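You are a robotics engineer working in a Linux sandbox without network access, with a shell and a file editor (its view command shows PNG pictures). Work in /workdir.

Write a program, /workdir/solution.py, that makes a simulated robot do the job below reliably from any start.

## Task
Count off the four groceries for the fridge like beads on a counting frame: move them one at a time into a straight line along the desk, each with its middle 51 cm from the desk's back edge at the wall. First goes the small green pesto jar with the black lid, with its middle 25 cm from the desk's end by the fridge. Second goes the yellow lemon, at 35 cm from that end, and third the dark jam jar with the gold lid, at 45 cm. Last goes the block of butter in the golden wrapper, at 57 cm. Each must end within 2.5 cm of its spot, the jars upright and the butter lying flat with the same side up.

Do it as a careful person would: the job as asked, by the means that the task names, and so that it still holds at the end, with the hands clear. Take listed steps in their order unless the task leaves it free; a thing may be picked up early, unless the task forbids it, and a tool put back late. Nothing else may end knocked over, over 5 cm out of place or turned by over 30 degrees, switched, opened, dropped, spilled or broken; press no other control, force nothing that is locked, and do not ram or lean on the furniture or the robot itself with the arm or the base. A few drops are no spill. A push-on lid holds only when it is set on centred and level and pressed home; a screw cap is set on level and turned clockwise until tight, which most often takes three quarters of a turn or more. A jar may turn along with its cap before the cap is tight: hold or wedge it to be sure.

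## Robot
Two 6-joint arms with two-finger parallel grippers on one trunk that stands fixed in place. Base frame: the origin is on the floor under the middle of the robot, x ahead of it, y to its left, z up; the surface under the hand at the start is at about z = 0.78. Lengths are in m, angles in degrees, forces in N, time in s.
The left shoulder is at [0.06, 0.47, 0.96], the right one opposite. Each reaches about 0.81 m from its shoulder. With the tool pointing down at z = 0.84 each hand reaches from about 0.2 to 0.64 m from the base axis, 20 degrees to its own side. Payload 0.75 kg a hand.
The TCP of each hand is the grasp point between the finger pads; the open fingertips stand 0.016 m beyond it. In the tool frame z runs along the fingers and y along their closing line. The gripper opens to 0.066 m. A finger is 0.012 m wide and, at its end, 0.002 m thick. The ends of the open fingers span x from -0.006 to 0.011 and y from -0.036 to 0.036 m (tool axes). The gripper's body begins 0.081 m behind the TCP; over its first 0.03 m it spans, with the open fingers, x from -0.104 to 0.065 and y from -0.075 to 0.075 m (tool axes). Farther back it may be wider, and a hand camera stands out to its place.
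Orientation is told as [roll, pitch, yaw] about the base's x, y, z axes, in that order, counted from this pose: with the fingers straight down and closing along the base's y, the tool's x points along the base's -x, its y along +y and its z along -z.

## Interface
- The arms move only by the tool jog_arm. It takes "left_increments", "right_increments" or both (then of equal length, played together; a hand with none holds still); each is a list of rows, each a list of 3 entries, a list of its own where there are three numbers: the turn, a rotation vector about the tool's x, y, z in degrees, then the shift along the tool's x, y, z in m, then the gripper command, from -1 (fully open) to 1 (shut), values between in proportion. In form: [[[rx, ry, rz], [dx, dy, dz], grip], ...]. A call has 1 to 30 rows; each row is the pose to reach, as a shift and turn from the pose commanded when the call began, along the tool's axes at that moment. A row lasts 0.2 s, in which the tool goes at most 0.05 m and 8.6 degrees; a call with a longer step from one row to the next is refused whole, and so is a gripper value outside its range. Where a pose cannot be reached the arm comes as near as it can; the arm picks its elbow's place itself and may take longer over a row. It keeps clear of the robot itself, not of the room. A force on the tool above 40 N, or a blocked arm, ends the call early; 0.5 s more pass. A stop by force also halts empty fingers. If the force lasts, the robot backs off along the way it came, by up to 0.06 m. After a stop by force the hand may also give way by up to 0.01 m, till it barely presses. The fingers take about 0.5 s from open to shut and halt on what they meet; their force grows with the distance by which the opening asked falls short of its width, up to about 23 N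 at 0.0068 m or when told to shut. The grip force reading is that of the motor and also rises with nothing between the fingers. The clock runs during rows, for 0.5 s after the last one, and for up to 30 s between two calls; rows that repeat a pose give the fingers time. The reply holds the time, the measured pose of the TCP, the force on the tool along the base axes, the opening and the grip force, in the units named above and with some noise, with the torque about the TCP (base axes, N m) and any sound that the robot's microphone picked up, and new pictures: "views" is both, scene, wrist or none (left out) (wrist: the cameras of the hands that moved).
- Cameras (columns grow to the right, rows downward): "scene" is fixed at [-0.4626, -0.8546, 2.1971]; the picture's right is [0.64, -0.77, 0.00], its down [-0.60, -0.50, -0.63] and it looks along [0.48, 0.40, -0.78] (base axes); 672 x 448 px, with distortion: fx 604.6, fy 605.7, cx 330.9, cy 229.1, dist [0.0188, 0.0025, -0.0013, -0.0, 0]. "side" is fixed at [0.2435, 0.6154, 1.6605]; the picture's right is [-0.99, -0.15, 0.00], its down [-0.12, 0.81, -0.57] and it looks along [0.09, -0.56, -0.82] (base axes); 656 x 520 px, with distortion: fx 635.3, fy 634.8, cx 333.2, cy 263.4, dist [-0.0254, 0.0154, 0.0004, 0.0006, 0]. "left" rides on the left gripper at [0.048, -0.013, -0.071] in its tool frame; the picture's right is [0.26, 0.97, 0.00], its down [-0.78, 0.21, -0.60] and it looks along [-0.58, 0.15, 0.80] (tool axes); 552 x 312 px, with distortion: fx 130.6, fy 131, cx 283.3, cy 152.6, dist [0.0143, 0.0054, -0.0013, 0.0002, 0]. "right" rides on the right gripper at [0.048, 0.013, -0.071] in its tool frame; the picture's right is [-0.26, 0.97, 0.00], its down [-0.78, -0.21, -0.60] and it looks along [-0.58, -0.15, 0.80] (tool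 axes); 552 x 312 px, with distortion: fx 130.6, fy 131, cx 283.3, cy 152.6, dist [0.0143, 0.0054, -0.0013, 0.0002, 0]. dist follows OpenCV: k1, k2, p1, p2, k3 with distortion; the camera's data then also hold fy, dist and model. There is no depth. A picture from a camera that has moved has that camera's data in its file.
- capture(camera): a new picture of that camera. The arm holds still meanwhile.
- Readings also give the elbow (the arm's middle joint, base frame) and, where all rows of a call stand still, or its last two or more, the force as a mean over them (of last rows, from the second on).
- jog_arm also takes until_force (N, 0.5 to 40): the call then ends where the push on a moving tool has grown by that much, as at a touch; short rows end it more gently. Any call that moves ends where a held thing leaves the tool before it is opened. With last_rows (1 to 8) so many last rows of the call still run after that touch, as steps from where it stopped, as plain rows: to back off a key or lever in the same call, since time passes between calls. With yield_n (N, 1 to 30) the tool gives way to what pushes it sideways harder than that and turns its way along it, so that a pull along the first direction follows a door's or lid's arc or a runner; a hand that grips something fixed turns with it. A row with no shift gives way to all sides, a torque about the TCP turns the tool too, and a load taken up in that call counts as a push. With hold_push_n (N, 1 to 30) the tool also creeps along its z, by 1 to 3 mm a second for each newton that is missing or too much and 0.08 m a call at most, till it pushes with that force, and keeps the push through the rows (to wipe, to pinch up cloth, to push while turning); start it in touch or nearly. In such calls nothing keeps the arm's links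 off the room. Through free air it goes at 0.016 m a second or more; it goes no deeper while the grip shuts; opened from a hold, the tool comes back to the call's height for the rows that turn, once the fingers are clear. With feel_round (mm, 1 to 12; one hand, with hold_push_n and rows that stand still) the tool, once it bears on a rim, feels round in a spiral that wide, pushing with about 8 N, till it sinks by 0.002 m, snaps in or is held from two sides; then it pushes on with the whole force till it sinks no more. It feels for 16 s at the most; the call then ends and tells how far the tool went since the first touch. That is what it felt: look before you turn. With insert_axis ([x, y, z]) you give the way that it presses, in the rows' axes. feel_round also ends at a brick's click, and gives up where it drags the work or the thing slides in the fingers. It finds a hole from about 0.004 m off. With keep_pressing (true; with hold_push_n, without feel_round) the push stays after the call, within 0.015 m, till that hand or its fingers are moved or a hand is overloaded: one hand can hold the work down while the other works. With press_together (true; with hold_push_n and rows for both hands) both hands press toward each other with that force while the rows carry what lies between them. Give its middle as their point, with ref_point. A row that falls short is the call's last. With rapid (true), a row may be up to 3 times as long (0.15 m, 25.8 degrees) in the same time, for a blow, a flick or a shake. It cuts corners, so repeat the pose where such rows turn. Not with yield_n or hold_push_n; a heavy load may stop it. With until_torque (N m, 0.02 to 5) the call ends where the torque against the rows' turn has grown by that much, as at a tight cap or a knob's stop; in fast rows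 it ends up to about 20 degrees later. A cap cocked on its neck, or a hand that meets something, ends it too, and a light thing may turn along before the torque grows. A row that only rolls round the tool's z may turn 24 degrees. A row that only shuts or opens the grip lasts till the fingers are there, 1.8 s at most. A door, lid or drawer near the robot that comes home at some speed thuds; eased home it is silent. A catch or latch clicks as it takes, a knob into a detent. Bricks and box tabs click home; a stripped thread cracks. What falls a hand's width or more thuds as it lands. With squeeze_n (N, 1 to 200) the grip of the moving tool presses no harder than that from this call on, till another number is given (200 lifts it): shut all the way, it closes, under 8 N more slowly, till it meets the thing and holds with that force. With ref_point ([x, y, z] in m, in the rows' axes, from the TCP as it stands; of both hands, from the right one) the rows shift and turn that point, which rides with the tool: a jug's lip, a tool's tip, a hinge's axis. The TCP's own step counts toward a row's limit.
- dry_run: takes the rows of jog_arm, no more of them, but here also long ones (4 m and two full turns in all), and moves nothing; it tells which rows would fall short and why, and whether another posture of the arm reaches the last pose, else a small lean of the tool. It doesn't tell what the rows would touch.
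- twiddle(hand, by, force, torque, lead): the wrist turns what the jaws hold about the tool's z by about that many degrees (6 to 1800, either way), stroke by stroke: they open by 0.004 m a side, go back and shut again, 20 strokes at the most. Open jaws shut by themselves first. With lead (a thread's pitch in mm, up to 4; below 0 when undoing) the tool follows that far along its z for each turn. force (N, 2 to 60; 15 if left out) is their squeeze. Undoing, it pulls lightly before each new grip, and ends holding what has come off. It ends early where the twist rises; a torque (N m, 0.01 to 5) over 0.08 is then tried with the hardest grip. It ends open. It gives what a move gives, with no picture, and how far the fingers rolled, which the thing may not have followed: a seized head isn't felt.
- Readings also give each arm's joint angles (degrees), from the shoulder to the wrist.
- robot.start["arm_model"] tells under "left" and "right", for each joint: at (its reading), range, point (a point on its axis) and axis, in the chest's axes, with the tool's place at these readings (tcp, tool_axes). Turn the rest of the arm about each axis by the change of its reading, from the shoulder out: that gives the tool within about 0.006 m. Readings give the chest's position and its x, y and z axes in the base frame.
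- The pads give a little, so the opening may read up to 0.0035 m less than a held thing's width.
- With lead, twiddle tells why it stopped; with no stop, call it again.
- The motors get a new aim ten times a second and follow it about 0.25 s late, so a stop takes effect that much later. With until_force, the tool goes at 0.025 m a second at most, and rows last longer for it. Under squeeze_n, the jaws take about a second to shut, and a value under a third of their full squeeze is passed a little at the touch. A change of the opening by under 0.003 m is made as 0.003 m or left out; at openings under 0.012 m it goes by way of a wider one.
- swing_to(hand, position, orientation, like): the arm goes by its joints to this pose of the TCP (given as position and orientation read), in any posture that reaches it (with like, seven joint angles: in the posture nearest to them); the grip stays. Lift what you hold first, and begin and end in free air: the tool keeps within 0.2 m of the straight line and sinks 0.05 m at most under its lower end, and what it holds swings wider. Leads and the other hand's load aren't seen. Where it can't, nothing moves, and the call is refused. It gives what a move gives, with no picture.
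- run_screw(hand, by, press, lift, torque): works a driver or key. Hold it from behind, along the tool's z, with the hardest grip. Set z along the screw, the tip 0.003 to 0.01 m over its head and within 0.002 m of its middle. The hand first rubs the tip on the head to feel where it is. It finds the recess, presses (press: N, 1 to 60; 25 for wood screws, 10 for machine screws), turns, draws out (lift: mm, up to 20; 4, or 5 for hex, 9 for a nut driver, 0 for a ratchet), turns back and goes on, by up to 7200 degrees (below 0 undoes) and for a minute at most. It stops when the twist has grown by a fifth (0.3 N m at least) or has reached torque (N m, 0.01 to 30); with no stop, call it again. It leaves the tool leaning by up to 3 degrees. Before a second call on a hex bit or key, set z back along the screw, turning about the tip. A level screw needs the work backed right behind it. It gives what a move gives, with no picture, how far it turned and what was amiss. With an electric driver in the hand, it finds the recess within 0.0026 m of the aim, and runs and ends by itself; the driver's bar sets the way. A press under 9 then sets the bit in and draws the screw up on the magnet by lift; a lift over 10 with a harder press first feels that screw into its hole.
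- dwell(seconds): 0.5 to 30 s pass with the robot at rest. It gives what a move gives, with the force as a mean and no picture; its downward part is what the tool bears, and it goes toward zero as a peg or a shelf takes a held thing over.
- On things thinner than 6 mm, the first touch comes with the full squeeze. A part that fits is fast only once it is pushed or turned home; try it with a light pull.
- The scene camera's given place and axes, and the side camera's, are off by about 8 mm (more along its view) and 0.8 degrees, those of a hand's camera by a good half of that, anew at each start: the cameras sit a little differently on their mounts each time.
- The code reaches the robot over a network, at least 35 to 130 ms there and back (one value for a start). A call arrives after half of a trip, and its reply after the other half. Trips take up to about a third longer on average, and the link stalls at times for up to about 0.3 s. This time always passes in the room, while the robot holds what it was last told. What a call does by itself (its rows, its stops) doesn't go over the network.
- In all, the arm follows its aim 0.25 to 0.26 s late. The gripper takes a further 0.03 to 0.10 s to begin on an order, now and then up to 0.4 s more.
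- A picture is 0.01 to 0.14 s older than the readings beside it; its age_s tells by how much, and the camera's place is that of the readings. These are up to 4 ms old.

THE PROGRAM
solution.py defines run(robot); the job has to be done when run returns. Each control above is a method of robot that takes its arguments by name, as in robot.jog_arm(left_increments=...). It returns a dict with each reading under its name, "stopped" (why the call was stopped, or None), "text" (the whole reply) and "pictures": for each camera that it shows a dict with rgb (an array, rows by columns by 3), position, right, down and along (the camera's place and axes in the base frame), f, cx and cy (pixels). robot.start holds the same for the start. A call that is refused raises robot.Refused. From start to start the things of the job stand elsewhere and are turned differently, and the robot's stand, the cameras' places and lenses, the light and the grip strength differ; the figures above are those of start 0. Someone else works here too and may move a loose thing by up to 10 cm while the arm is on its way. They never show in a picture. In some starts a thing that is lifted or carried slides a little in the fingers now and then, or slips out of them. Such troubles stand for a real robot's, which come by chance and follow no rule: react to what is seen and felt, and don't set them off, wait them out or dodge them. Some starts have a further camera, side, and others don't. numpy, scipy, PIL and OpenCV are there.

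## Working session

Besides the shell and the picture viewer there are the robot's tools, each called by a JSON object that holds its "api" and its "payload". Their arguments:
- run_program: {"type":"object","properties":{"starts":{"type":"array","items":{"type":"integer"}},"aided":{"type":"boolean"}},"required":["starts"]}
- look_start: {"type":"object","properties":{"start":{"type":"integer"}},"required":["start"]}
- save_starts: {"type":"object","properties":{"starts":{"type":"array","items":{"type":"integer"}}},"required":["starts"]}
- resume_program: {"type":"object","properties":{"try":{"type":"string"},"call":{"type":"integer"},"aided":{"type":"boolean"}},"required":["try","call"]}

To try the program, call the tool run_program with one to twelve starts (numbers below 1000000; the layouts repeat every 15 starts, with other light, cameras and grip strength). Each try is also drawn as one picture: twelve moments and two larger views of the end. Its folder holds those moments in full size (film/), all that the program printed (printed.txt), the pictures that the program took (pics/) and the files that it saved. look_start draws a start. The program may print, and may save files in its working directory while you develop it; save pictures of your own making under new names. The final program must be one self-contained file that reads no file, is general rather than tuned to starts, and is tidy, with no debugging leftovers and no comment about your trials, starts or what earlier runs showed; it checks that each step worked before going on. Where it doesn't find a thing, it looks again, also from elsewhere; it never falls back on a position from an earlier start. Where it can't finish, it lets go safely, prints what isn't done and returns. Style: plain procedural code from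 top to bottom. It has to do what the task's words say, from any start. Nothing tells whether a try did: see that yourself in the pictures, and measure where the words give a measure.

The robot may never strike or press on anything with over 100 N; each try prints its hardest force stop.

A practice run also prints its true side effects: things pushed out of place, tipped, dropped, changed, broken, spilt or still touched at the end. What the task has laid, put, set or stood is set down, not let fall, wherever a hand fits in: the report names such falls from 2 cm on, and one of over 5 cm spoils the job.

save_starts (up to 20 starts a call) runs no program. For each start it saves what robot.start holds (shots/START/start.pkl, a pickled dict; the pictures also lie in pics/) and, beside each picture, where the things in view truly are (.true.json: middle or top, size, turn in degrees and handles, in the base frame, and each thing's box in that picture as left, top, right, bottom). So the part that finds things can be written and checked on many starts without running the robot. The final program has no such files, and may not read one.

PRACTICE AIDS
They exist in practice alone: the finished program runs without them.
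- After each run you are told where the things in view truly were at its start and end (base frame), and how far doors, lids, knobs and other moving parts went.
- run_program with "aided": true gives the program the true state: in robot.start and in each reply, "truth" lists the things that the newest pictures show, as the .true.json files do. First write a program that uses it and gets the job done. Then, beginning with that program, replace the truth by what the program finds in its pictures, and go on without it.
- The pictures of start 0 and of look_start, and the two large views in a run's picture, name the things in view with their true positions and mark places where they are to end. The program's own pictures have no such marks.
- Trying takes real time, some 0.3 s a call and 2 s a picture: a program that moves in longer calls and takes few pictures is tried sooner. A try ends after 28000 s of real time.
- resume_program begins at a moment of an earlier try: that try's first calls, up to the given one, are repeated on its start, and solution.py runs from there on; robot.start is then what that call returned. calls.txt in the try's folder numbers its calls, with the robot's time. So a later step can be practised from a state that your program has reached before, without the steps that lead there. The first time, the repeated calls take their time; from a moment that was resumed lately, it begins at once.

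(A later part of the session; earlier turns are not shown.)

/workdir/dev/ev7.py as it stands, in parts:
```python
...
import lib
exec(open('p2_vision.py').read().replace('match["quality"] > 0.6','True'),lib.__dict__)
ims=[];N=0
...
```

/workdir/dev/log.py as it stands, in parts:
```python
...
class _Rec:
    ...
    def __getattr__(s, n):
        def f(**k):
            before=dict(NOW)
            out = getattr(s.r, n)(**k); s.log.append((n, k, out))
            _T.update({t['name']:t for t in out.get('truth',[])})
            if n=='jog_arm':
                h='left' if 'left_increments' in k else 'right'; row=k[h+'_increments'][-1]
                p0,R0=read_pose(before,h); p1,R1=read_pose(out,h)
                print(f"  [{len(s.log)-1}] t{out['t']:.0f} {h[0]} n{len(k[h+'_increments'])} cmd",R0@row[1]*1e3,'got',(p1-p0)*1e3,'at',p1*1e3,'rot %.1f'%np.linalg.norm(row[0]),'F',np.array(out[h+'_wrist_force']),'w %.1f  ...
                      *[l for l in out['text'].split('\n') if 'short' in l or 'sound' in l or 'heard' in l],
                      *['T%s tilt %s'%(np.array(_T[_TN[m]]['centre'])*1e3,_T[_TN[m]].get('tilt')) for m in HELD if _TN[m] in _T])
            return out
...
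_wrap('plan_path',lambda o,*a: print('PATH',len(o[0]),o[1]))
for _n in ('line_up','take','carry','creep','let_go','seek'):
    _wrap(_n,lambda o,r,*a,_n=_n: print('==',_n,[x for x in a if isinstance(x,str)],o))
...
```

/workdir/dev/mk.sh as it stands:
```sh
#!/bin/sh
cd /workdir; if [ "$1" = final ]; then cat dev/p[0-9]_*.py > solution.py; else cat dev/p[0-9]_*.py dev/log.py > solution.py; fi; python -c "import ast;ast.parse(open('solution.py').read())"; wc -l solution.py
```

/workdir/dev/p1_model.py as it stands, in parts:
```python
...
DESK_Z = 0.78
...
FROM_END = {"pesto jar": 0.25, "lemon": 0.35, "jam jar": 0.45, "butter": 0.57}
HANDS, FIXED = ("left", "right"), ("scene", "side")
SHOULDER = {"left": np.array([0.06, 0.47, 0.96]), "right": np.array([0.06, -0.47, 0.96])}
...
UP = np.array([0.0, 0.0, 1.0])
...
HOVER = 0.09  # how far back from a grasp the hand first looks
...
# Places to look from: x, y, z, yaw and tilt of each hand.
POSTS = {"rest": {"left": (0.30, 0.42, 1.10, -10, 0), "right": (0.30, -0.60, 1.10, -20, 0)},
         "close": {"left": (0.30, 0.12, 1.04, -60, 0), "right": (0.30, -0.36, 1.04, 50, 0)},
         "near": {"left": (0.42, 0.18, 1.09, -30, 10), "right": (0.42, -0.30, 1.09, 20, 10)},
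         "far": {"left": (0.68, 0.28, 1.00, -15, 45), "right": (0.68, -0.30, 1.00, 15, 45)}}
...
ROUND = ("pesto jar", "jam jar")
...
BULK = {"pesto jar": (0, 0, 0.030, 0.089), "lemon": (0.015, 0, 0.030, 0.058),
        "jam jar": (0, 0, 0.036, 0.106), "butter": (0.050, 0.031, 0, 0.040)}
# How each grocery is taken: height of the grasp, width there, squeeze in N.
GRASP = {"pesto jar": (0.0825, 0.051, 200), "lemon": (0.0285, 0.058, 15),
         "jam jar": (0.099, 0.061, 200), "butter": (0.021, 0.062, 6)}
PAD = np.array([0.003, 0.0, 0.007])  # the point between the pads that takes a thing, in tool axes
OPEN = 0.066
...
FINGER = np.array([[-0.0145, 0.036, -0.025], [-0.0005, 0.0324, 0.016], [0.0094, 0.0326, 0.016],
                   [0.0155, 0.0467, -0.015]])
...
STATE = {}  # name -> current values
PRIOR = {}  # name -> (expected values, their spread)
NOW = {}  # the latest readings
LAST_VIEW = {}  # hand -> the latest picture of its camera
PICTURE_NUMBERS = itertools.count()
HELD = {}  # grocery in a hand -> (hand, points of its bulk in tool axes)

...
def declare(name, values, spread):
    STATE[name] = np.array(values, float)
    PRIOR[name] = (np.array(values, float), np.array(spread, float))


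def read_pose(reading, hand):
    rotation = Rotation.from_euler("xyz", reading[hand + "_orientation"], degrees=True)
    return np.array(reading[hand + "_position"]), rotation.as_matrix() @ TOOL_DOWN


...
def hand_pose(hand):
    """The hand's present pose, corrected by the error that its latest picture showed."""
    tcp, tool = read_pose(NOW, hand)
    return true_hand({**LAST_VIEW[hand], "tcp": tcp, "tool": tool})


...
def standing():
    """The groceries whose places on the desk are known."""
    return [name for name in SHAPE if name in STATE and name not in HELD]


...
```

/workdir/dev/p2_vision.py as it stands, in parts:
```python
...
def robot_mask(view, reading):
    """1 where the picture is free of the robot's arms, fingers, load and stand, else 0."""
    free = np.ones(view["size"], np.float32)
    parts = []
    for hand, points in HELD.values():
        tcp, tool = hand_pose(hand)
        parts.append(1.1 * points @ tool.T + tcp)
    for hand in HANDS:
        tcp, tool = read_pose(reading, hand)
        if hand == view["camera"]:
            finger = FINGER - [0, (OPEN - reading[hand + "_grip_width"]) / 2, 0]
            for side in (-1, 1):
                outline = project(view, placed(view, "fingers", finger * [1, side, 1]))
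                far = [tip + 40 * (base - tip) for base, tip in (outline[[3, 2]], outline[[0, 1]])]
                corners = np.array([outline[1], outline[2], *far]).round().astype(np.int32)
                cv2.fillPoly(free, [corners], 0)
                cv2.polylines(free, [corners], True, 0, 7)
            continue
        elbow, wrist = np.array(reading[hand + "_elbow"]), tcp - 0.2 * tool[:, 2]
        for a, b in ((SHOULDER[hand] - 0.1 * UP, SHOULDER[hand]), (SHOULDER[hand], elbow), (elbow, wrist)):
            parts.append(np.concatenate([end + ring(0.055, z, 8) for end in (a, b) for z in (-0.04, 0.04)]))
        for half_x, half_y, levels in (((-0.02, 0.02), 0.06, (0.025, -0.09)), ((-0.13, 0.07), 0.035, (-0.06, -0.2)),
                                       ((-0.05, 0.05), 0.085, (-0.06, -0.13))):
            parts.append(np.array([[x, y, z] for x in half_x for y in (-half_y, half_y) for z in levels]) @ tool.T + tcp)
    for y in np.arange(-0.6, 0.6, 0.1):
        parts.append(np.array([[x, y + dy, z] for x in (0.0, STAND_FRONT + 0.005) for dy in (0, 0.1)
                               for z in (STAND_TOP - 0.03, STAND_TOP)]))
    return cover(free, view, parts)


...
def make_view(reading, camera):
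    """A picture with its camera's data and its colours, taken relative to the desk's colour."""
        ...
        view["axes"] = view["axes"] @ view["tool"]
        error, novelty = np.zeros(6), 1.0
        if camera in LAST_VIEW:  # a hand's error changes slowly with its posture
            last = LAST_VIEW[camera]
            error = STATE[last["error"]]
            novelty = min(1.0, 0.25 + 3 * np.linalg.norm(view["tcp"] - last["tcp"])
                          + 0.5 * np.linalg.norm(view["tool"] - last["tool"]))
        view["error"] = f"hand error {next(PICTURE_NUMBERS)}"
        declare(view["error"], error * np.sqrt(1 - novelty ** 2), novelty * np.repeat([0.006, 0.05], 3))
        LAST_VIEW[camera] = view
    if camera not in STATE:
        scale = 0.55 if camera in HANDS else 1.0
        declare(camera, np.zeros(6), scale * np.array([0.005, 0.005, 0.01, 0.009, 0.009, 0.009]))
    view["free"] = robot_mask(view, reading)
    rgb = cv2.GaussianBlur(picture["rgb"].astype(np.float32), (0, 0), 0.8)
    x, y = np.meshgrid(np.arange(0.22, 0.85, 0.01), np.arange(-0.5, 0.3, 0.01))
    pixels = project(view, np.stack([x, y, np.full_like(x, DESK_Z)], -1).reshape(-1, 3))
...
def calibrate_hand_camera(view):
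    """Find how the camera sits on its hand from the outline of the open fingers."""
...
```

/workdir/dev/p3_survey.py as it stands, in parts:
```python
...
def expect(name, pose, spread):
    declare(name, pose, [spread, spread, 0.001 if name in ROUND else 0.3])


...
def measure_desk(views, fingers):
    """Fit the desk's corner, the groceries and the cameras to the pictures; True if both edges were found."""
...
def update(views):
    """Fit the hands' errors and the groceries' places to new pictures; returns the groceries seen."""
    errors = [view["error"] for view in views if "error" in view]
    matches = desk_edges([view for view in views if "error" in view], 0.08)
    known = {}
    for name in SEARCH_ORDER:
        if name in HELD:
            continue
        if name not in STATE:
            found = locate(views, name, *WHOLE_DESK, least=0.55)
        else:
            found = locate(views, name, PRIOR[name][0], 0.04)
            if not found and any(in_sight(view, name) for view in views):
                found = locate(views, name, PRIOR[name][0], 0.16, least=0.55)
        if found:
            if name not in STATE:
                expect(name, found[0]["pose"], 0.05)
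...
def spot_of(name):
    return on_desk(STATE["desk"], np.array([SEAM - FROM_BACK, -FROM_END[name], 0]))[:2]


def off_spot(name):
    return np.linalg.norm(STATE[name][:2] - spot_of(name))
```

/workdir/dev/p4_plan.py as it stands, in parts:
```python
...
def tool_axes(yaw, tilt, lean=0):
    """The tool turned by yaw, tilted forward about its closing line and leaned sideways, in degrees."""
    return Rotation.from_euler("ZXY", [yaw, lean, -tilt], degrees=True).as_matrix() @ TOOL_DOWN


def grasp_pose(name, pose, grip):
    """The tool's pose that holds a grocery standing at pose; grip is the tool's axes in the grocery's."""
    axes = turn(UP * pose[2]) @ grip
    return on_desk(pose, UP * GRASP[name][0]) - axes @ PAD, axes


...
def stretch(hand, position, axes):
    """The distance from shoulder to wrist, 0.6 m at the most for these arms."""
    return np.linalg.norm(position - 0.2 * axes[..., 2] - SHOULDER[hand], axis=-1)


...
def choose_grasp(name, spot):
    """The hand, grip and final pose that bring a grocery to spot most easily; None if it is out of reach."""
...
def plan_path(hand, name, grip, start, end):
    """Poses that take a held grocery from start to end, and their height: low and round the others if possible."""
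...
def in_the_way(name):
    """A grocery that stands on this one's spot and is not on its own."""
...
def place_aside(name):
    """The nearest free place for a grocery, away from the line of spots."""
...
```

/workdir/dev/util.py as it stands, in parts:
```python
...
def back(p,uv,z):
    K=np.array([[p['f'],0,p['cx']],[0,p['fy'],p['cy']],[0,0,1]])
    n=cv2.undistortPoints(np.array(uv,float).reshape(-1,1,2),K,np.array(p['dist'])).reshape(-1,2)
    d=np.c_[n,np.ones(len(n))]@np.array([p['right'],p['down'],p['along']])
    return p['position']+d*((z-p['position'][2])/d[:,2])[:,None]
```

```bash
cd /workdir/dev; cat > p5_act.py <<'E'


# ---------------------------------------------------------------- moving and looking

def jog(robot, hand, position, axes, wait=1, **options):
    """One call that moves the hand by what parts it from the pose; False if it was stopped."""
    tcp, tool = hand_pose(hand)
    rotation = Rotation.from_matrix(tool.T @ axes).as_rotvec(degrees=True)
    shift = (position - tcp) @ read_pose(NOW, hand)[1]
    count = 1 + int(max(np.linalg.norm(rotation) / 7, np.linalg.norm(shift) / 0.035))
    shares = np.minimum(np.arange(1, count + wait + 1) / count, 1)[:30]
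    rows = [[(share * rotation).tolist(), (share * shift).tolist(), 1 if hand in HELD else -1] for share in shares]
    NOW.update(robot.jog_arm(**{hand + "_increments": rows}, **options))
    return not NOW["stopped"]


def reach(robot, hand, position, axes, tolerance):
    """Move to a pose in free air, making up for what friction holds back; True if the hand got there."""
    for _ in range(3):
        if not jog(robot, hand, position, axes):
            return False
        if np.linalg.norm(hand_pose(hand)[0] - position) < tolerance:
            return True
    return np.linalg.norm(hand_pose(hand)[0] - position) < 2 * tolerance


def upward_force(hand):
    return NOW[hand + "_wrist_force"][2]


def creep(robot, hand, target, axes, way, stride):
    """Step along way to target, keeping to the line; tells how it ended: arrived, touched or stopped.

    The joints' friction also holds the hand back and shows as a force, so a touch needs more than DRAG.
    """
    for _ in range(30):
        tcp = hand_pose(hand)[0]
        left = (target - tcp) @ way
        if left < 0.3 * stride:
            return "arrived"
        step = min(left, stride)
        if not jog(robot, hand, tcp + 0.7 * (target - tcp - left * way) + step * way, axes):
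            return "stopped"
        stalled = (hand_pose(hand)[0] - tcp) @ way < 0.6 * step
        if upward_force(hand) > DRAG[hand] + (2 if stalled else 6):
            return "touched"
    return "stopped"


def overhead(hand, position, axes):
    """A pose over position that clears the groceries and is within reach."""
    position = np.r_[position[:2], max(position[2], DESK_Z + 0.18)]
    inward = (SHOULDER[hand] - position) * [1, 1, 0]
    return position + max(stretch(hand, position, axes) - 0.58, 0) * inward / np.linalg.norm(inward), axes


def travel(robot, hand, position, axes):
    """Go to a pose by way of the air over the groceries; True if the hand got there."""
    tcp, tool = hand_pose(hand)
    if tcp[2] < DESK_Z + 0.165 and not reach(robot, hand, *overhead(hand, tcp, tool), 0.015):
        return False
    if position[2] < DESK_Z + 0.165 and not reach(robot, hand, *overhead(hand, position, axes), 0.025):
        return False
    return reach(robot, hand, position, axes, 0.02)


def go_to_post(robot, post):
    for hand, (*position, yaw, tilt) in POSTS[post].items():
        if np.linalg.norm(hand_pose(hand)[0] - position) > 0.04:
            travel(robot, hand, np.array(position), tool_axes(yaw, tilt))


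def photograph(robot, cameras):
    """New views from those of the cameras that the robot has."""
    return [make_view({**NOW, **robot.capture(camera=camera)}, camera)
            for camera in cameras if camera in robot.start["pictures"]]


def survey(robot):
    """Measure the desk, the groceries and the cameras from several posts; True if the desk was found."""
    views = [make_view(robot.start, camera) for camera in robot.start["pictures"]]
    fingers = []
    for post in ("near", "far", "rest"):
        go_to_post(robot, post)
        views += photograph(robot, HANDS + FIXED)
        fingers += [match for match in (calibrate_hand_camera(LAST_VIEW[hand]) for hand in HANDS) if match]
    for view in views:
        view["free"] = robot_mask(view, view["reading"])
    return measure_desk(views, fingers)


def seek(robot, name):
    """Look for a grocery from one post after another, first near its last place, then all over the desk."""
    for post in ("rest", "near", "close", "far", "near", "rest"):
        go_to_post(robot, post)
        if name in update(photograph(robot, HANDS + FIXED)):
            return True
        if post == "close":
            STATE.pop(name, None)
    return False


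# ---------------------------------------------------------------- handling one grocery

def line_up(robot, hand, name, grip):
    """Bring the open fingers to just over a grocery, watching it; False if it is not where it was."""
    planned = STATE[name].copy()
    height, width, _ = GRASP[name]
    entry = 0.016 - PAD[2] + (BULK[name][3] - height + 0.008 * abs(grip[2, 0])) / -grip[2, 2]
    slack = max(0.0007, (OPEN - width) / 2 - 0.003)
    position, axes = grasp_pose(name, planned, grip)
    DRAG[hand] = 6.0
    if not travel(robot, hand, position - HOVER * axes[:, 2], axes):
        return False
    for _ in range(16):
        seen = update(photograph(robot, [hand]))
        if name not in seen or np.linalg.norm(STATE[name][:2] - planned[:2]) > 0.02:
            return False
        position, axes = grasp_pose(name, STATE[name], grip)
        tcp, tool = hand_pose(hand)
        across, sideways, depth = (position - tcp) @ axes
        gap, skew = depth - entry, Rotation.from_matrix(tool.T @ axes).magnitude()
        if gap > 0.003:
            DRAG[hand] = max(DRAG[hand], upward_force(hand))
        if gap < 0.007 and abs(sideways) < slack and abs(across) < 0.004:
            return True
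        gap = max(0.003, 0.45 * gap, min(0.03, np.hypot(across, sideways)))
        if not jog(robot, hand, position - (entry + gap) * axes[:, 2], axes if gap > 0.01 or skew > 0.05 else tool):
            return False
    return False


def holds(hand, name):
    return abs(NOW[hand + "_grip_width"] - GRASP[name][1] + 0.002) < 0.008


def take(robot, hand, name, grip):
    """Slide the fingers round a grocery and close them; True if it is held."""
    position, axes = grasp_pose(name, STATE[name], grip)
    creep(robot, hand, position, hand_pose(hand)[1], axes[:, 2], 0.003)
    if (position - hand_pose(hand)[0]) @ axes[:, 2] > 0.005:
        return False
    HELD[hand] = name
    return jog(robot, hand, *hand_pose(hand), wait=4, squeeze_n=GRASP[name][2]) and holds(hand, name)


def carry(robot, hand, name, grip, end):
    """Lift the held grocery and carry it to over end; False if it slipped out or the way was blocked."""
    def over(pose, height):
        position, axes = grasp_pose(name, pose, grip)
        return position + height * UP, axes

    path, height = plan_path(hand, name, grip, STATE[name], end)
    if creep(robot, hand, *over(STATE[name], height), UP, 0.012) != "arrived":
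        return False
    for pose in path[1:-1:2] + [end, end]:
        if not holds(hand, name) or not jog(robot, hand, *over(pose, height)):
            return False
    return holds(hand, name)


def pose_under(hand, name, grip):
    """The pose on the desk over which the hand holds a grocery."""
    tcp, tool = hand_pose(hand)
    axes = tool @ grip.T
    return np.r_[(tcp + tool @ PAD)[:2], np.arctan2(axes[1, 0], axes[0, 0])]


def set_down(robot, hand, name, grip, pose):
    """Lower the held grocery at pose until the desk bears it; True if it does."""
    position, axes = grasp_pose(name, pose, grip)
    outcome = creep(robot, hand, position + 0.008 * UP, axes, -UP, 0.008)
    if outcome == "arrived":
        outcome = creep(robot, hand, position - 0.015 * UP, axes, -UP, 0.003)
    return outcome != "stopped" and holds(hand, name)


def let_go(robot, hand, name, grip):
    """Open the fingers and draw them back."""
    if HELD.pop(hand, None):
        expect(name, pose_under(hand, name, grip) * [1, 1, name not in ROUND], 0.02)
        jog(robot, hand, *hand_pose(hand), wait=3, squeeze_n=200)
    tcp, tool = hand_pose(hand)
    creep(robot, hand, tcp - 0.03 * tool[:, 2], tool, -tool[:, 2], 0.01)
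    clear = grasp_pose(name, STATE[name], grip)[0][2] - HOVER * tool[2, 2]
    if hand_pose(hand)[0][2] < clear:
        reach(robot, hand, tcp + (clear - tcp[2]) / tool[2, 2] * tool[:, 2], tool, 0.015)


def bring(robot, name, spot):
    """One attempt at moving a grocery to spot; returns whether it was set down there and the groceries seen after."""
    plan = choose_grasp(name, spot)
    if plan is None:
        return False, []
    hand, grip, end = plan
    done = (line_up(robot, hand, name, grip) and take(robot, hand, name, grip)
            and carry(robot, hand, name, grip, end) and set_down(robot, hand, name, grip, end))
    if not done and hand in HELD:
        jog(robot, hand, *hand_pose(hand), wait=3)
        if holds(hand, name):
            set_down(robot, hand, name, grip, pose_under(hand, name, grip))
    let_go(robot, hand, name, grip)
    views = photograph(robot, [hand])
    go_to_post(robot, "rest")
    return done, update(views + photograph(robot, FIXED))


# ---------------------------------------------------------------- the job

def line_them_up(robot):
    """Keep moving the first grocery that is off its spot; returns the names of those not done."""
    tolerance, tries = dict.fromkeys(FROM_END, 0.011), dict.fromkeys(FROM_END, 0)
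    while True:
        undone = [name for name in FROM_END if name not in STATE or off_spot(name) > tolerance[name]]
        if not undone:
            return []
        name = undone[0]
        for earlier in list(FROM_END)[:list(FROM_END).index(name)]:
            tolerance[earlier] = 0.021
        tries[name] += 1
        if tries[name] > 8 or (name not in STATE and not seek(robot, name)):
            return undone
        go_to_post(robot, "rest")
        blocker = in_the_way(name)
        moved, spot = (blocker, place_aside(blocker)) if blocker else (name, spot_of(name))
        done, seen = bring(robot, moved, spot)
        if done and not blocker:
            tolerance[name] = min(tolerance[name] + 0.002, 0.021)
        if moved not in seen and not seek(robot, moved):
            return undone


def run(robot):
    for table in (STATE, PRIOR, NOW, LAST_VIEW, HELD):
        table.clear()
    NOW.update(robot.start)
    declare("height", [0], [0.003])
    if not survey(robot):
        print("Not done: the desk's edges were not found, so nothing was moved.")
        return
    left = line_them_up(robot)
    go_to_post(robot, "rest")
    for name in FROM_END:
        where = f"{100 * off_spot(name):.1f} cm from its spot" if name in STATE else "not found"
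        print(f"{'Not done' if name in left else 'Done'}: {name}, {where}.")
E
python - <<'E'
def sub(f,*pairs):
    s=open(f).read()
    for a,b in pairs:
        assert a in s,(f,a); s=s.replace(a,b)
    open(f,'w').write(s)
sub('p1_model.py',('HELD = {}  # grocery in a hand -> (hand, points of its bulk in tool axes)','HELD = {}  # hand -> the grocery that its fingers are shut on\nDRAG = {}  # hand -> the upward force that friction shows while it sinks through free air'),
 ('if name in STATE and name not in HELD]','if name in STATE]'),
 ('"left": (0.30, 0.42, 1.10, -10, 0), "right": (0.30, -0.60, 1.10, -20, 0)','"left": (0.30, 0.42, 1.06, -10, 0), "right": (0.24, -0.70, 1.05, -20, 0)'),
 ('(0.0285, 0.058, 15)','(0.0285, 0.058, 200)'),('(0.021, 0.062, 6)','(0.021, 0.062, 200)'))
sub('p2_vision.py',('''    for hand, points in HELD.values():
        tcp, tool = hand_pose(hand)
        parts.append(1.1 * points @ tool.T + tcp)
''',''),('''            finger = FINGER - [0, (OPEN - reading[hand + "_grip_width"]) / 2, 0]
''',''),('finger * [1, side, 1]))','FINGER * [1, side, 1]))'),("fingers, load and stand","fingers and stand"),
 ('error * np.sqrt(1 - novelty ** 2)','error * (1 - 0.3 * novelty ** 2)'))
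sub('p3_survey.py',('''        if name in HELD:
            continue
''',''),('if "error" in view], 0.08)','if "error" in view], 0.18)'))
sub('log.py',("for m in HELD if","for m in HELD.values() if"),("'line_up','take','carry','creep','let_go','seek'","'line_up','take','carry','set_down','creep','seek'"))
E
./mk.sh
```

```text
1010 solution.py
```

{"api": "run_program", "payload": {"starts": [0,1,4,11], "aided": true}}

```text
start 0: the program ran to its end; ended at 526 s after 496 calls; force stops 8, the hardest at 40 N; side effects: none; picture: runs/007_start0/film.png
truly, at the start (base frame, m): green pesto jar middle [0.305, 0.05, 0.823], turned -168.0 degrees; desk top fridge end top [0.54, -0.04, 0.78], turned -90.0 degrees; lemon middle [0.286, -0.086, 0.808]; blueberry jam jar middle [0.595, -0.063, 0.831], turned -30.0 degrees; butter pack middle [0.292, -0.403, 0.8], turned 0.0 degrees; lid middle [0.305, 0.05, 0.863], turned -168.0 degrees; lid middle [0.595, -0.063, 0.879], turned -30.0 degrees; blue rag middle [0.593, -0.571, 0.804], its own corners [[0.584, -0.534, 0.783], [0.534, -0.636, 0.783], [0.665, -0.615, 0.786], [0.567, -0.462, 0.783]], 31% lying open
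truly, at the end (base frame, m): green pesto jar middle [0.387, 0.12, 0.823], turned -151.0 degrees; desk top fridge end top [0.54, -0.04, 0.78], turned -90.0 degrees; lemon middle [0.389, 0.026, 0.808]; blueberry jam jar middle [0.567, -0.071, 0.831], turned -31.0 degrees; butter pack middle [0.292, -0.403, 0.8], turned 0.0 degrees; lid middle [0.58, -0.8, 0.978], turned -82.0 degrees; lid middle [0.387, 0.12, 0.863], turned -151.0 degrees; plum drink bottle middle [0.58, -0.8, 0.881], turned -82.0 degrees; top desk drawer middle [0.406, -0.619, 0.672], slid to 0.0 (shut 0.0, open 0.34); short glass middle [0.53, -0.91, 0.816], turned -65.0 degrees
truly, parts that move: top desk drawer slides from 0 (shut) to 340 (open) mm: 0 at the start, 0 to 0 on the way, 0 at the end; wide desk drawer slides from 0 (shut) to 340 (open) mm: 0 at the start, 0 to 0 on the way, 0 at the end
 t507 r n2 cmd [-1.5 -1.3 -3. ] got [-0.5 -0.1 -0.1] at [573.9 -72.2 891.6] rot 0.7 F [7.6 6.6 2. ] w 58.8 f 23.1  T[569. -70. 833.] tilt 3
  [480] t508 r n2 cmd [-1.2 -1.2 -3. ] got [-0.4 -0.4 -0.1] at [573.5 -72.6 891.5] rot 0.6 F [10.6  7.7  2.9] w 58.8 f 22.8  T[569. -70. 833.] tilt 2
  [481] t509 r n2 cmd [-0.9 -0.9 -3. ] got [-0.4 -0.2 -0.2] at [573.1 -72.8 891.3] rot 0.4 F [15.7 11.3  6. ] w 58.8 f 22.8  T[569. -71. 832.] tilt 2
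  [482] t510 r n2 cmd [-0.6 -0.8 -3. ] got [-0.4 -1.2 -0.1] at [572.7 -74.  891.2] rot 0.4 F [3.4 3.4 4.4] w 58.8 f 23.1  T[568. -71. 832.] tilt 2
  [483] t511 r n2 cmd [-0.3  0.  -3. ] got [-0.2  0.1 -0.1] at [572.5 -73.9 891.1] rot 0.4 F [5.6 4.4 6.9] w 58.8 f 23.2  T[568. -71. 832.] tilt 2
  [484] t512 r n2 cmd [-0.2 -0.  -3. ] got [-0.1  0.2 -0.1] at [572.4 -73.7 891. ] rot 0.2 F [ 8.7  6.4 10. ] w 58.8 f 22.9  T[568. -71. 832.] tilt 2
== creep ['right'] touched
== set_down ['right', 'jam jar'] True
  [485] t514 r n4 cmd [0. 0. 0.] got [-0.2 -0.3  0.3] at [572.2 -74.  891.3] rot 0.0 F [-6.9 -5.1 -0.9] w 66.1 f 0.0 
  [486] t515 r n2 cmd [-4.  -4.1  8.2] got [ -6.6  -4.4 -12.8] at [565.6 -78.4 878.5] rot 0.0 F [13.2  9.4 -2. ] w 66.1 f 0.2 
  [487] t516 r n2 cmd [ 2.3  0.7 13.7] got [-1.  -0.9  0.2] at [564.6 -79.3 878.7] rot 1.7 F [10.9 10.4 -6.2] w 66.1 f 0.1 
  [488] t517 r n2 cmd [ 2.7  1.1 14.1] got [ 3.2 -0.3 13.9] at [567.8 -79.6 892.6] rot 1.7 F [14.6 11.4 -4.8] w 66.1 f 0.0 
  [489] t518 r n2 cmd [-2.4 -1.6 10.2] got [-1.1 -1.4 11.2] at [566.7 -81.  903.8] rot 0.1 F [19.9 13.6 -4.9] w 66.1 f 0.0 
  [490] t519 r n2 cmd [-4.5 -3.6  8.2] got [-4.4 -3.6  8.8] at [562.3 -84.6 912.6] rot 0.5 F [18.8 14.3 -4.4] w 66.1 f 0.2 
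  [491] t520 r n2 cmd [-2.  -1.7  3.3] got [-1.5 -1.   3.6] at [560.8 -85.6 916.2] rot 0.2 F [19.6 14.3 -4. ] w 66.1 f 0.0 
== creep ['right'] arrived
  [492] t521 r n3 cmd [-24.1 -24.5  47.4] got [-24.7 -25.6  49. ] at [ 536.1 -111.2  965.2] rot 0.2 F [18.3 14.1 -1.1] w 66.1 f 0.1 
  [494] t526 r n21 cmd [-291.6 -592.    88.4] got [-296.9 -591.3   85.2] at [ 239.2 -702.5 1050.4] rot 73.4 F [-5.6 10.1 -6.8] w 66.1 f 0.0 
 LOOK ['right', 'scene', 'side'] ['jam', 'lem', 'but', 'pes'] [-4.6  3.5 -4. ][-2.4 -0.6 -0.1] pes[384.8 120.9]e[-2.  1.] lem[ 387.    28.2 -110.6]e[-2.  2.] jam[565.4 -70.3]e[-2.  1.] but[ 288.9 -402.1    0.3]e[-3.  1.]
Done: pesto jar, 0.3 cm from its spot.
Done: lemon, 0.4 cm from its spot.
Not done: jam jar, 17.9 cm from its spot.
Not done: butter, 22.8 cm from its spot.
cpu 17

start 1: the program ran to its end; ended at 368 s after 390 calls; force stops 0; side effects: none; picture: runs/007_start1/film.png
truly, at the start (base frame, m): green pesto jar middle [0.299, 0.068, 0.823], turned -166.0 degrees; desk top fridge end top [0.54, 0.01, 0.78], turned -90.0 degrees; lemon middle [0.221, -0.151, 0.808]; blueberry jam jar middle [0.518, -0.22, 0.831], turned 85.0 degrees; butter pack middle [0.332, -0.262, 0.8], turned 0.0 degrees; lid middle [0.299, 0.068, 0.863], turned -166.0 degrees; lid middle [0.518, -0.22, 0.879], turned 85.0 degrees
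truly, at the end (base frame, m): green pesto jar middle [0.394, 0.172, 0.823], turned -150.0 degrees; desk top fridge end top [0.54, 0.01, 0.78], turned -90.0 degrees; lemon middle [0.221, -0.151, 0.808]; blueberry jam jar middle [0.518, -0.22, 0.831], turned 85.0 degrees; butter pack middle [0.332, -0.262, 0.8], turned 0.0 degrees; lid middle [0.394, 0.172, 0.863], turned -150.0 degrees; lid middle [0.58, -0.75, 0.978], turned -82.0 degrees; plum drink bottle middle [0.58, -0.75, 0.881], turned -82.0 degrees; short glass middle [0.53, -0.86, 0.816], turned -65.0 degrees; top desk drawer middle [0.406, -0.569, 0.672], slid to 0.0 (shut 0.0, open 0.34); green rag middle [0.321, -1.051, 0.787], its own corners [[0.214, -0.979, 0.783], [0.217, -0.994, 0.79], [0.393, -0.96, 0.79], [0.393, -0.957, 0.783]], 53% lying open
truly, parts that move: top desk drawer slides from 0 (shut) to 340 (open) mm: 0 at the start, 0 to 0 on the way, 0 at the end; wide desk drawer slides from 0 (shut) to 340 (open) mm: 0 at the start, 0 to 0 on the way, 0 at the end
 body; short by 0.004 m and 1.0 degrees)
  [377] t355 r n2 cmd [-0.9 -0.2 -3.6] got [ 0.   0.  -0.1] at [ 222.2 -164.7  839.4] rot 0.6 F [ 0.6 -3.4  8. ] w 65.8 f 0.0  right hand out of reach, approached as far as the arm can: row 1 (row 1: the arm would meet the robot's body; short by 0.004 m and 1.0 degrees)
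  [378] t356 r n2 cmd [-0.9 -0.1 -3.6] got [0. 0. 0.] at [ 222.2 -164.7  839.4] rot 0.6 F [-0.8 -3.6  6.1] w 65.8 f 0.0  right hand out of reach, approached as far as the arm can: row 1 (row 1: the arm would meet the robot's body; short by 0.004 m and 1.0 degrees)
  [379] t357 r n2 cmd [-0.9 -0.1 -3.6] got [0.  0.1 0. ] at [ 222.2 -164.6  839.4] rot 0.6 F [-0.2 -4.6  7.4] w 65.8 f 0.0  right hand out of reach, approached as far as the arm can: row 1 (row 1: the arm would meet the robot's body; short by 0.004 m and 1.0 degrees)
  [380] t358 r n2 cmd [-0.9 -0.2 -3.6] got [0.1 0.  0. ] at [ 222.3 -164.6  839.4] rot 0.6 F [ 0.4 -4.8  7. ] w 65.8 f 0.1  right hand out of reach, approached as far as the arm can: row 1 (row 1: the arm would meet the robot's body; short by 0.004 m and 1.0 degrees)
== creep ['right'] stopped
== take ['right', 'lemon'] False
  [381] t358 r n2 cmd [-1.7 -4.2  8.9] got [-1.4 -3.4  2.3] at [ 220.9 -168.   841.7] rot 0.0 F [ 6.8 10.2 -7.6] w 65.8 f 0.0 
  [382] t359 r n2 cmd [-1.2 -3.   9.6] got [-4.  -3.4  8.3] at [ 216.9 -171.4  850. ] rot 0.7 F [ 4.5 10.1 -7.5] w 66.0 f 0.0 
  [383] t360 r n2 cmd [ 0.4 -3.4  9.7] got [ 0.8 -3.4  9.9] at [ 217.7 -174.8  859.9] rot 0.8 F [ 5.3 10.2 -7.8] w 66.0 f 0.1 
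  [384] t361 r n2 cmd [-0.8 -2.6  6.1] got [-1.  -2.   5.6] at [ 216.7 -176.8  865.5] rot 0.1 F [ 5.6 10.7 -7.4] w 66.0 f 0.0 
== creep ['right'] arrived
  [385] t362 r n2 cmd [ -5.1 -13.7  28.3] got [ -4.8 -13.5  29.5] at [ 211.9 -190.3  895. ] rot 0.1 F [ 5.2 11.  -5. ] w 66.0 f 0.0 
  [387] t364 r n3 cmd [ 0.  -0.  64.2] got [-2.1 -4.2 59.1] at [ 209.8 -194.5  954.1] rot 0.0 F [ 1.1  1.4 -9.9] w 66.0 f 0.1 
  [388] t368 r n18 cmd [  38.8 -509.7   95.1] got [  40.5 -506.2   90.4] at [ 250.3 -700.7 1044.5] rot 112.3 F [-5.2  8.4 -7.2] w 66.0 f 0.1 
 LOOK ['right', 'scene', 'side'] ['jam', 'lem', 'but', 'pes'] [-8.7  4.2  1.6][-0.2 -3.1  2.9] pes[392. 174.]e[-2.  2.] lem[ 216.7 -150.3   90.1]e[-4.  1.] jam[ 514.9 -221.6]e[-3. -2.] but[ 326.9 -263.    -0.2]e[-5. -1.]
Done: pesto jar, 0.3 cm from its spot.
Not done: lemon, 28.3 cm from its spot.
Not done: jam jar, 23.3 cm from its spot.
Not done: butter, 13.2 cm from its spot.
cpu 18

start 4: the program ran to its end; ended at 435 s after 409 calls; force stops 0; side effects: butter broken; picture: runs/007_start4/film.png
truly, at the start (base frame, m): green pesto jar middle [0.299, -0.079, 0.823], turned -83.0 degrees; desk top fridge end top [0.54, -0.09, 0.78], turned -90.0 degrees; lemon middle [0.219, -0.148, 0.808]; blueberry jam jar middle [0.442, -0.218, 0.831], turned -130.0 degrees; butter pack middle [0.268, -0.416, 0.8], turned 0.0 degrees; lid middle [0.299, -0.079, 0.863], turned -83.0 degrees; lid middle [0.442, -0.218, 0.879], turned -131.0 degrees; wide desk drawer middle [0.402, -0.076, 0.67], slid to 0.0 (shut 0.0, open 0.34); blue rag middle [0.593, -0.621, 0.804], its own corners [[0.584, -0.584, 0.783], [0.534, -0.686, 0.783], [0.665, -0.665, 0.786], [0.567, -0.512, 0.783]], 31% lying open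; top desk drawer middle [0.406, -0.669, 0.672], slid to 0.0 (shut 0.0, open 0.34)
truly, at the end (base frame, m): green pesto jar middle [0.395, 0.074, 0.823], turned -83.0 degrees; desk top fridge end top [0.54, -0.09, 0.78], turned -90.0 degrees; lemon middle [0.395, -0.025, 0.808]; blueberry jam jar middle [0.394, -0.126, 0.831], turned -114.0 degrees; butter pack middle [0.268, -0.418, 0.8], turned 0.0 degrees; lid middle [0.58, -0.85, 0.978], turned -82.0 degrees; top desk drawer middle [0.406, -0.669, 0.672], slid to 0.0 (shut 0.0, open 0.34); lid middle [0.395, 0.074, 0.863], turned -83.0 degrees; plum drink bottle middle [0.58, -0.85, 0.881], turned -82.0 degrees; blue rag middle [0.593, -0.621, 0.804], its own corners [[0.584, -0.584, 0.783], [0.534, -0.686, 0.783], [0.665, -0.665, 0.786], [0.567, -0.512, 0.783]], 31% lying open
truly, parts that move: wide desk drawer slides from 0 (shut) to 340 (open) mm: 0 at the start, 0 to 0 on the way, 0 at the end; top desk drawer slides from 0 (shut) to 340 (open) mm: 0 at the start, 0 to 0 on the way, 0 at the end
 cmd [-0.3  0.2 10.1] got [ 0.2  0.3 10. ] at [ 251.1 -417.7  918.9] rot 0.3 F [  3.2   0.2 -10.3] w 65.7 f 0.1 
  [392] t418 r n2 cmd [-1.1 -0.   7. ] got [-1.7  0.2  6.7] at [ 249.4 -417.5  925.6] rot 0.1 F [  2.3   0.2 -10.8] w 65.7 f 0.1 
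== creep ['right'] arrived
  [394] t419 r n3 cmd [-0.  -0.  35.4] got [ 0.1 -0.1 35.2] at [ 249.5 -417.6  960.8] rot 0.0 F [  2.9   2.4 -10.4] w 65.7 f 0.0 
  [395] t422 r n10 cmd [  -8.1 -280.8   90.2] got [  -8.9 -277.9   90.9] at [ 240.6 -695.5 1051.7] rot 21.8 F [-5.9 10.9 -8.7] w 65.7 f 0.1 
 LOOK ['right', 'scene', 'side'] ['jam', 'lem', 'but', 'pes'] [-1.4 -1.6 -1.1][-0.6  4.1  0.2] pes[395.5  77.7]e[1. 4.] lem[396.5 -21.2  47.3]e[1. 4.] jam[ 394.7 -124.6]e[1. 1.] but[ 267.  -419.4   -1. ]e[-1. -1.]
PLAN butter ('right', array([ -1.,   0., -10.]), array([ 392.2, -243.5]), 30)
  [398] t425 r n10 cmd [ 13.9 277.9 -90.6] got [ 17.3 273.5 -88. ] at [ 257.9 -422.   963.7] rot 21.1 F [ 0.1 -1.7  8.5] w 65.7 f 0.1 
  [399] t426 r n3 cmd [ -3.4   4.4 -66.9] got [ -3.2   4.4 -67.1] at [ 254.7 -417.6  896.6] rot 0.6 F [ 0.4 -1.6  8.5] w 65.7 f 0.0 
 LOOK ['right'] [] [-1.3 -1.5 -1.1][-0.5  4.   0.2] pes[395.5  77.7]e[1. 4.] lem[396.5 -21.2  47.3]e[1. 4.] jam[ 394.7 -124.6]e[1. 1.] but[ 267.  -419.4   -1. ]e[-1. -1.]
== line_up ['right', 'butter'] False
  [401] t428 r n2 cmd [-1.8  0.1  9.8] got [-6.2 -1.3  1.4] at [ 248.5 -418.9  898. ] rot 0.0 F [  1.1   2.7 -12.3] w 65.7 f 0.0 
  [402] t429 r n2 cmd [ 2.3  1.  10.6] got [ 1.4  0.4 10.6] at [ 249.9 -418.5  908.6] rot 1.4 F [  1.5  -1.3 -11.9] w 65.7 f 0.0 
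  [403] t430 r n2 cmd [ 0.   0.8 10.2] got [ 0.3  0.6 10.4] at [ 250.2 -417.9  919. ] rot 0.0 F [  2.9   0.6 -10.4] w 65.7 f 0.1 
  [404] t431 r n2 cmd [-1.   0.5  7.1] got [-0.6  0.   6.5] at [ 249.6 -417.9  925.5] rot 0.1 F [  3.2  -1.5 -12.5] w 65.7 f 0.1 
== creep ['right'] arrived
  [406] t432 r n3 cmd [-0.   0.  35.6] got [-0.5  1.  35.4] at [ 249.1 -416.9  960.9] rot 0.0 F [  1.4   1.1 -10.8] w 65.7 f 0.1 
  [407] t435 r n10 cmd [  -7.8 -281.6   90.2] got [  -7.1 -278.2   89.7] at [ 242.  -695.1 1050.6] rot 21.7 F [-5.4 10.2 -9.1] w 65.7 f 0.1 
 LOOK ['right', 'scene', 'side'] ['jam', 'lem', 'but', 'pes'] [-1.3 -1.5 -1.1][-0.6  4.1  0.2] pes[395.5  77.6]e[1. 4.] lem[396.4 -21.2  47.1]e[1. 4.] jam[ 394.6 -124.6]e[1. 1.] but[ 267.  -419.2   -1.1]e[-1. -1.]
Done: pesto jar, 0.3 cm from its spot.
Done: lemon, 0.5 cm from its spot.
Done: jam jar, 0.3 cm from its spot.
Not done: butter, 21.6 cm from its spot.
cpu 17

start 11: the program ran to its end; ended at 261 s after 248 calls; force stops 0; side effects: none; picture: runs/007_start11/film.png
truly, at the start (base frame, m): green pesto jar middle [0.461, -0.077, 0.823], turned -129.0 degrees; desk top fridge end top [0.59, -0.09, 0.78], turned -90.0 degrees; lemon middle [0.459, -0.207, 0.808]; blueberry jam jar middle [0.602, -0.279, 0.831], turned 143.0 degrees; butter pack middle [0.414, -0.374, 0.8], turned 0.0 degrees; lid middle [0.461, -0.077, 0.863], turned -129.0 degrees; lid middle [0.602, -0.279, 0.879], turned 143.0 degrees; wide desk drawer middle [0.452, -0.076, 0.67], slid to 0.0 (shut 0.0, open 0.34)
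truly, at the end (base frame, m): green pesto jar middle [0.439, 0.074, 0.823], turned -114.0 degrees; desk top fridge end top [0.59, -0.09, 0.78], turned -90.0 degrees; lemon middle [0.437, -0.026, 0.808]; blueberry jam jar middle [0.436, -0.128, 0.831], turned 160.0 degrees; butter pack middle [0.439, -0.249, 0.8], turned 29.0 degrees; lid middle [0.439, 0.074, 0.863], turned -114.0 degrees; lid middle [0.63, -0.85, 0.978], turned -82.0 degrees; top desk drawer middle [0.456, -0.669, 0.672], slid to 0.0 (shut 0.0, open 0.34)
truly, parts that move: wide desk drawer slides from 0 (shut) to 340 (open) mm: 0 at the start, 0 to 0 on the way, 0 at the end; top desk drawer slides from 0 (shut) to 340 (open) mm: 0 at the start, 0 to 0 on the way, 0 at the end
[ 443.9 -246.2  821.9] rot 0.2 F [1.7 1.1 4.1] w 58.8 f 23.9  T[ 442. -247.  819.] tilt 1
  [232] t245 r n2 cmd [-1.4 -1.4 -8. ] got [-1.4 -2.1 -7.4] at [ 442.5 -248.3  814.5] rot 0.4 F [1.8 0.8 4.2] w 58.8 f 24.1  T[ 440. -249.  811.] tilt 1
== creep ['right'] arrived
  [233] t246 r n2 cmd [-0.4  0.1 -3. ] got [-0.8  0.9 -3.2] at [ 441.7 -247.4  811.3] rot 0.5 F [0.6 0.9 3.9] w 58.8 f 24.4  T[ 440. -248.  808.] tilt 1
  [234] t247 r n2 cmd [ 0.1 -0.6 -3. ] got [-0.7 -0.3 -4.3] at [ 441.  -247.7  807. ] rot 0.2 F [2.4 1.3 3.6] w 58.8 f 24.3  T[ 439. -248.  804.] tilt 1
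  [235] t248 r n2 cmd [ 0.6 -0.4 -3. ] got [-0.1 -0.5 -3.1] at [ 440.9 -248.2  803.9] rot 0.2 F [-4.5 -0.9  2.9] w 58.8 f 24.6  T[ 439. -249.  801.] tilt 1
  [236] t249 r n2 cmd [ 0.7 -0.  -3. ] got [ 0.2  0.1 -0.6] at [ 441.1 -248.1  803.3] rot 0.2 F [-12.5  -5.1   8.9] w 58.8 f 24.4  T[ 439. -249.  800.] tilt 0
== creep ['right'] touched
== set_down ['right', 'butter'] True
  [237] t250 r n4 cmd [0. 0. 0.] got [2.1 0.9 0.3] at [ 443.2 -247.2  803.6] rot 0.0 F [0.2 1.  6. ] w 65.9 f 0.1 
  [238] t251 r n2 cmd [-2.3 -1.4  9.6] got [-5.9 -4.1 -3.6] at [ 437.3 -251.3  800. ] rot 0.0 F [ 9.2  6.5 -7.1] w 65.9 f 0.0 
  [239] t252 r n2 cmd [ 2.1  1.7 11.1] got [1.3 0.5 8.9] at [ 438.6 -250.8  808.9] rot 1.4 F [11.5  7.3 -6.6] w 65.9 f 0.1 
  [240] t253 r n2 cmd [-0.2  0.5 10.4] got [ 0.9 -0.1 11.1] at [ 439.5 -250.9  820. ] rot 0.7 F [11.1  6.1 -6.5] w 65.9 f 0.1 
  [241] t254 r n2 cmd [-2.5 -0.4  9.7] got [-2.8 -0.3  9.4] at [ 436.7 -251.2  829.4] rot 0.3 F [ 5.8  4.2 -7.3] w 65.9 f 0.0 
  [242] t255 r n2 cmd [-0.5 -0.2  3.1] got [-0.9 -0.6  2. ] at [ 435.8 -251.8  831.4] rot 0.2 F [ 6.9  4.9 -8.7] w 65.9 f 0.0 
== creep ['right'] arrived
  [243] t256 r n3 cmd [-13.7  -7.8  59.9] got [-12.9  -7.6  61.1] at [ 422.9 -259.4  892.5] rot 0.4 F [ 9.5  5.  -6.7] w 65.9 f 0.0 
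  [245] t258 r n3 cmd [-0.  -0.  65.5] got [-2.4 -1.6 62.9] at [ 420.5 -261.   955.4] rot 0.0 F [ 2.2  0.8 -9.6] w 65.9 f 0.1 
  [246] t261 r n15 cmd [-179.3 -439.6   92.6] got [-180.5 -436.2   90.6] at [ 240.  -697.2 1046. ] rot 53.4 F [-5.9  8.5 -6.6] w 65.9 f 0.1 
 LOOK ['right', 'scene', 'side'] ['jam', 'lem', 'but', 'pes'] [-1.4  1.   3.4][ 2.   0.  -3.6] pes[437.9  76.4]e[-1.  2.] lem[436.4 -24.2  87.5]e[-1.  2.] jam[ 436.3 -127.4]e[0. 1.] but[ 439.4 -247.6   29.9]e[0. 1.]
Done: pesto jar, 0.4 cm from its spot.
Done: lemon, 0.4 cm from its spot.
Done: jam jar, 0.3 cm from its spot.
Done: butter, 0.0 cm from its spot.
cpu 12
```

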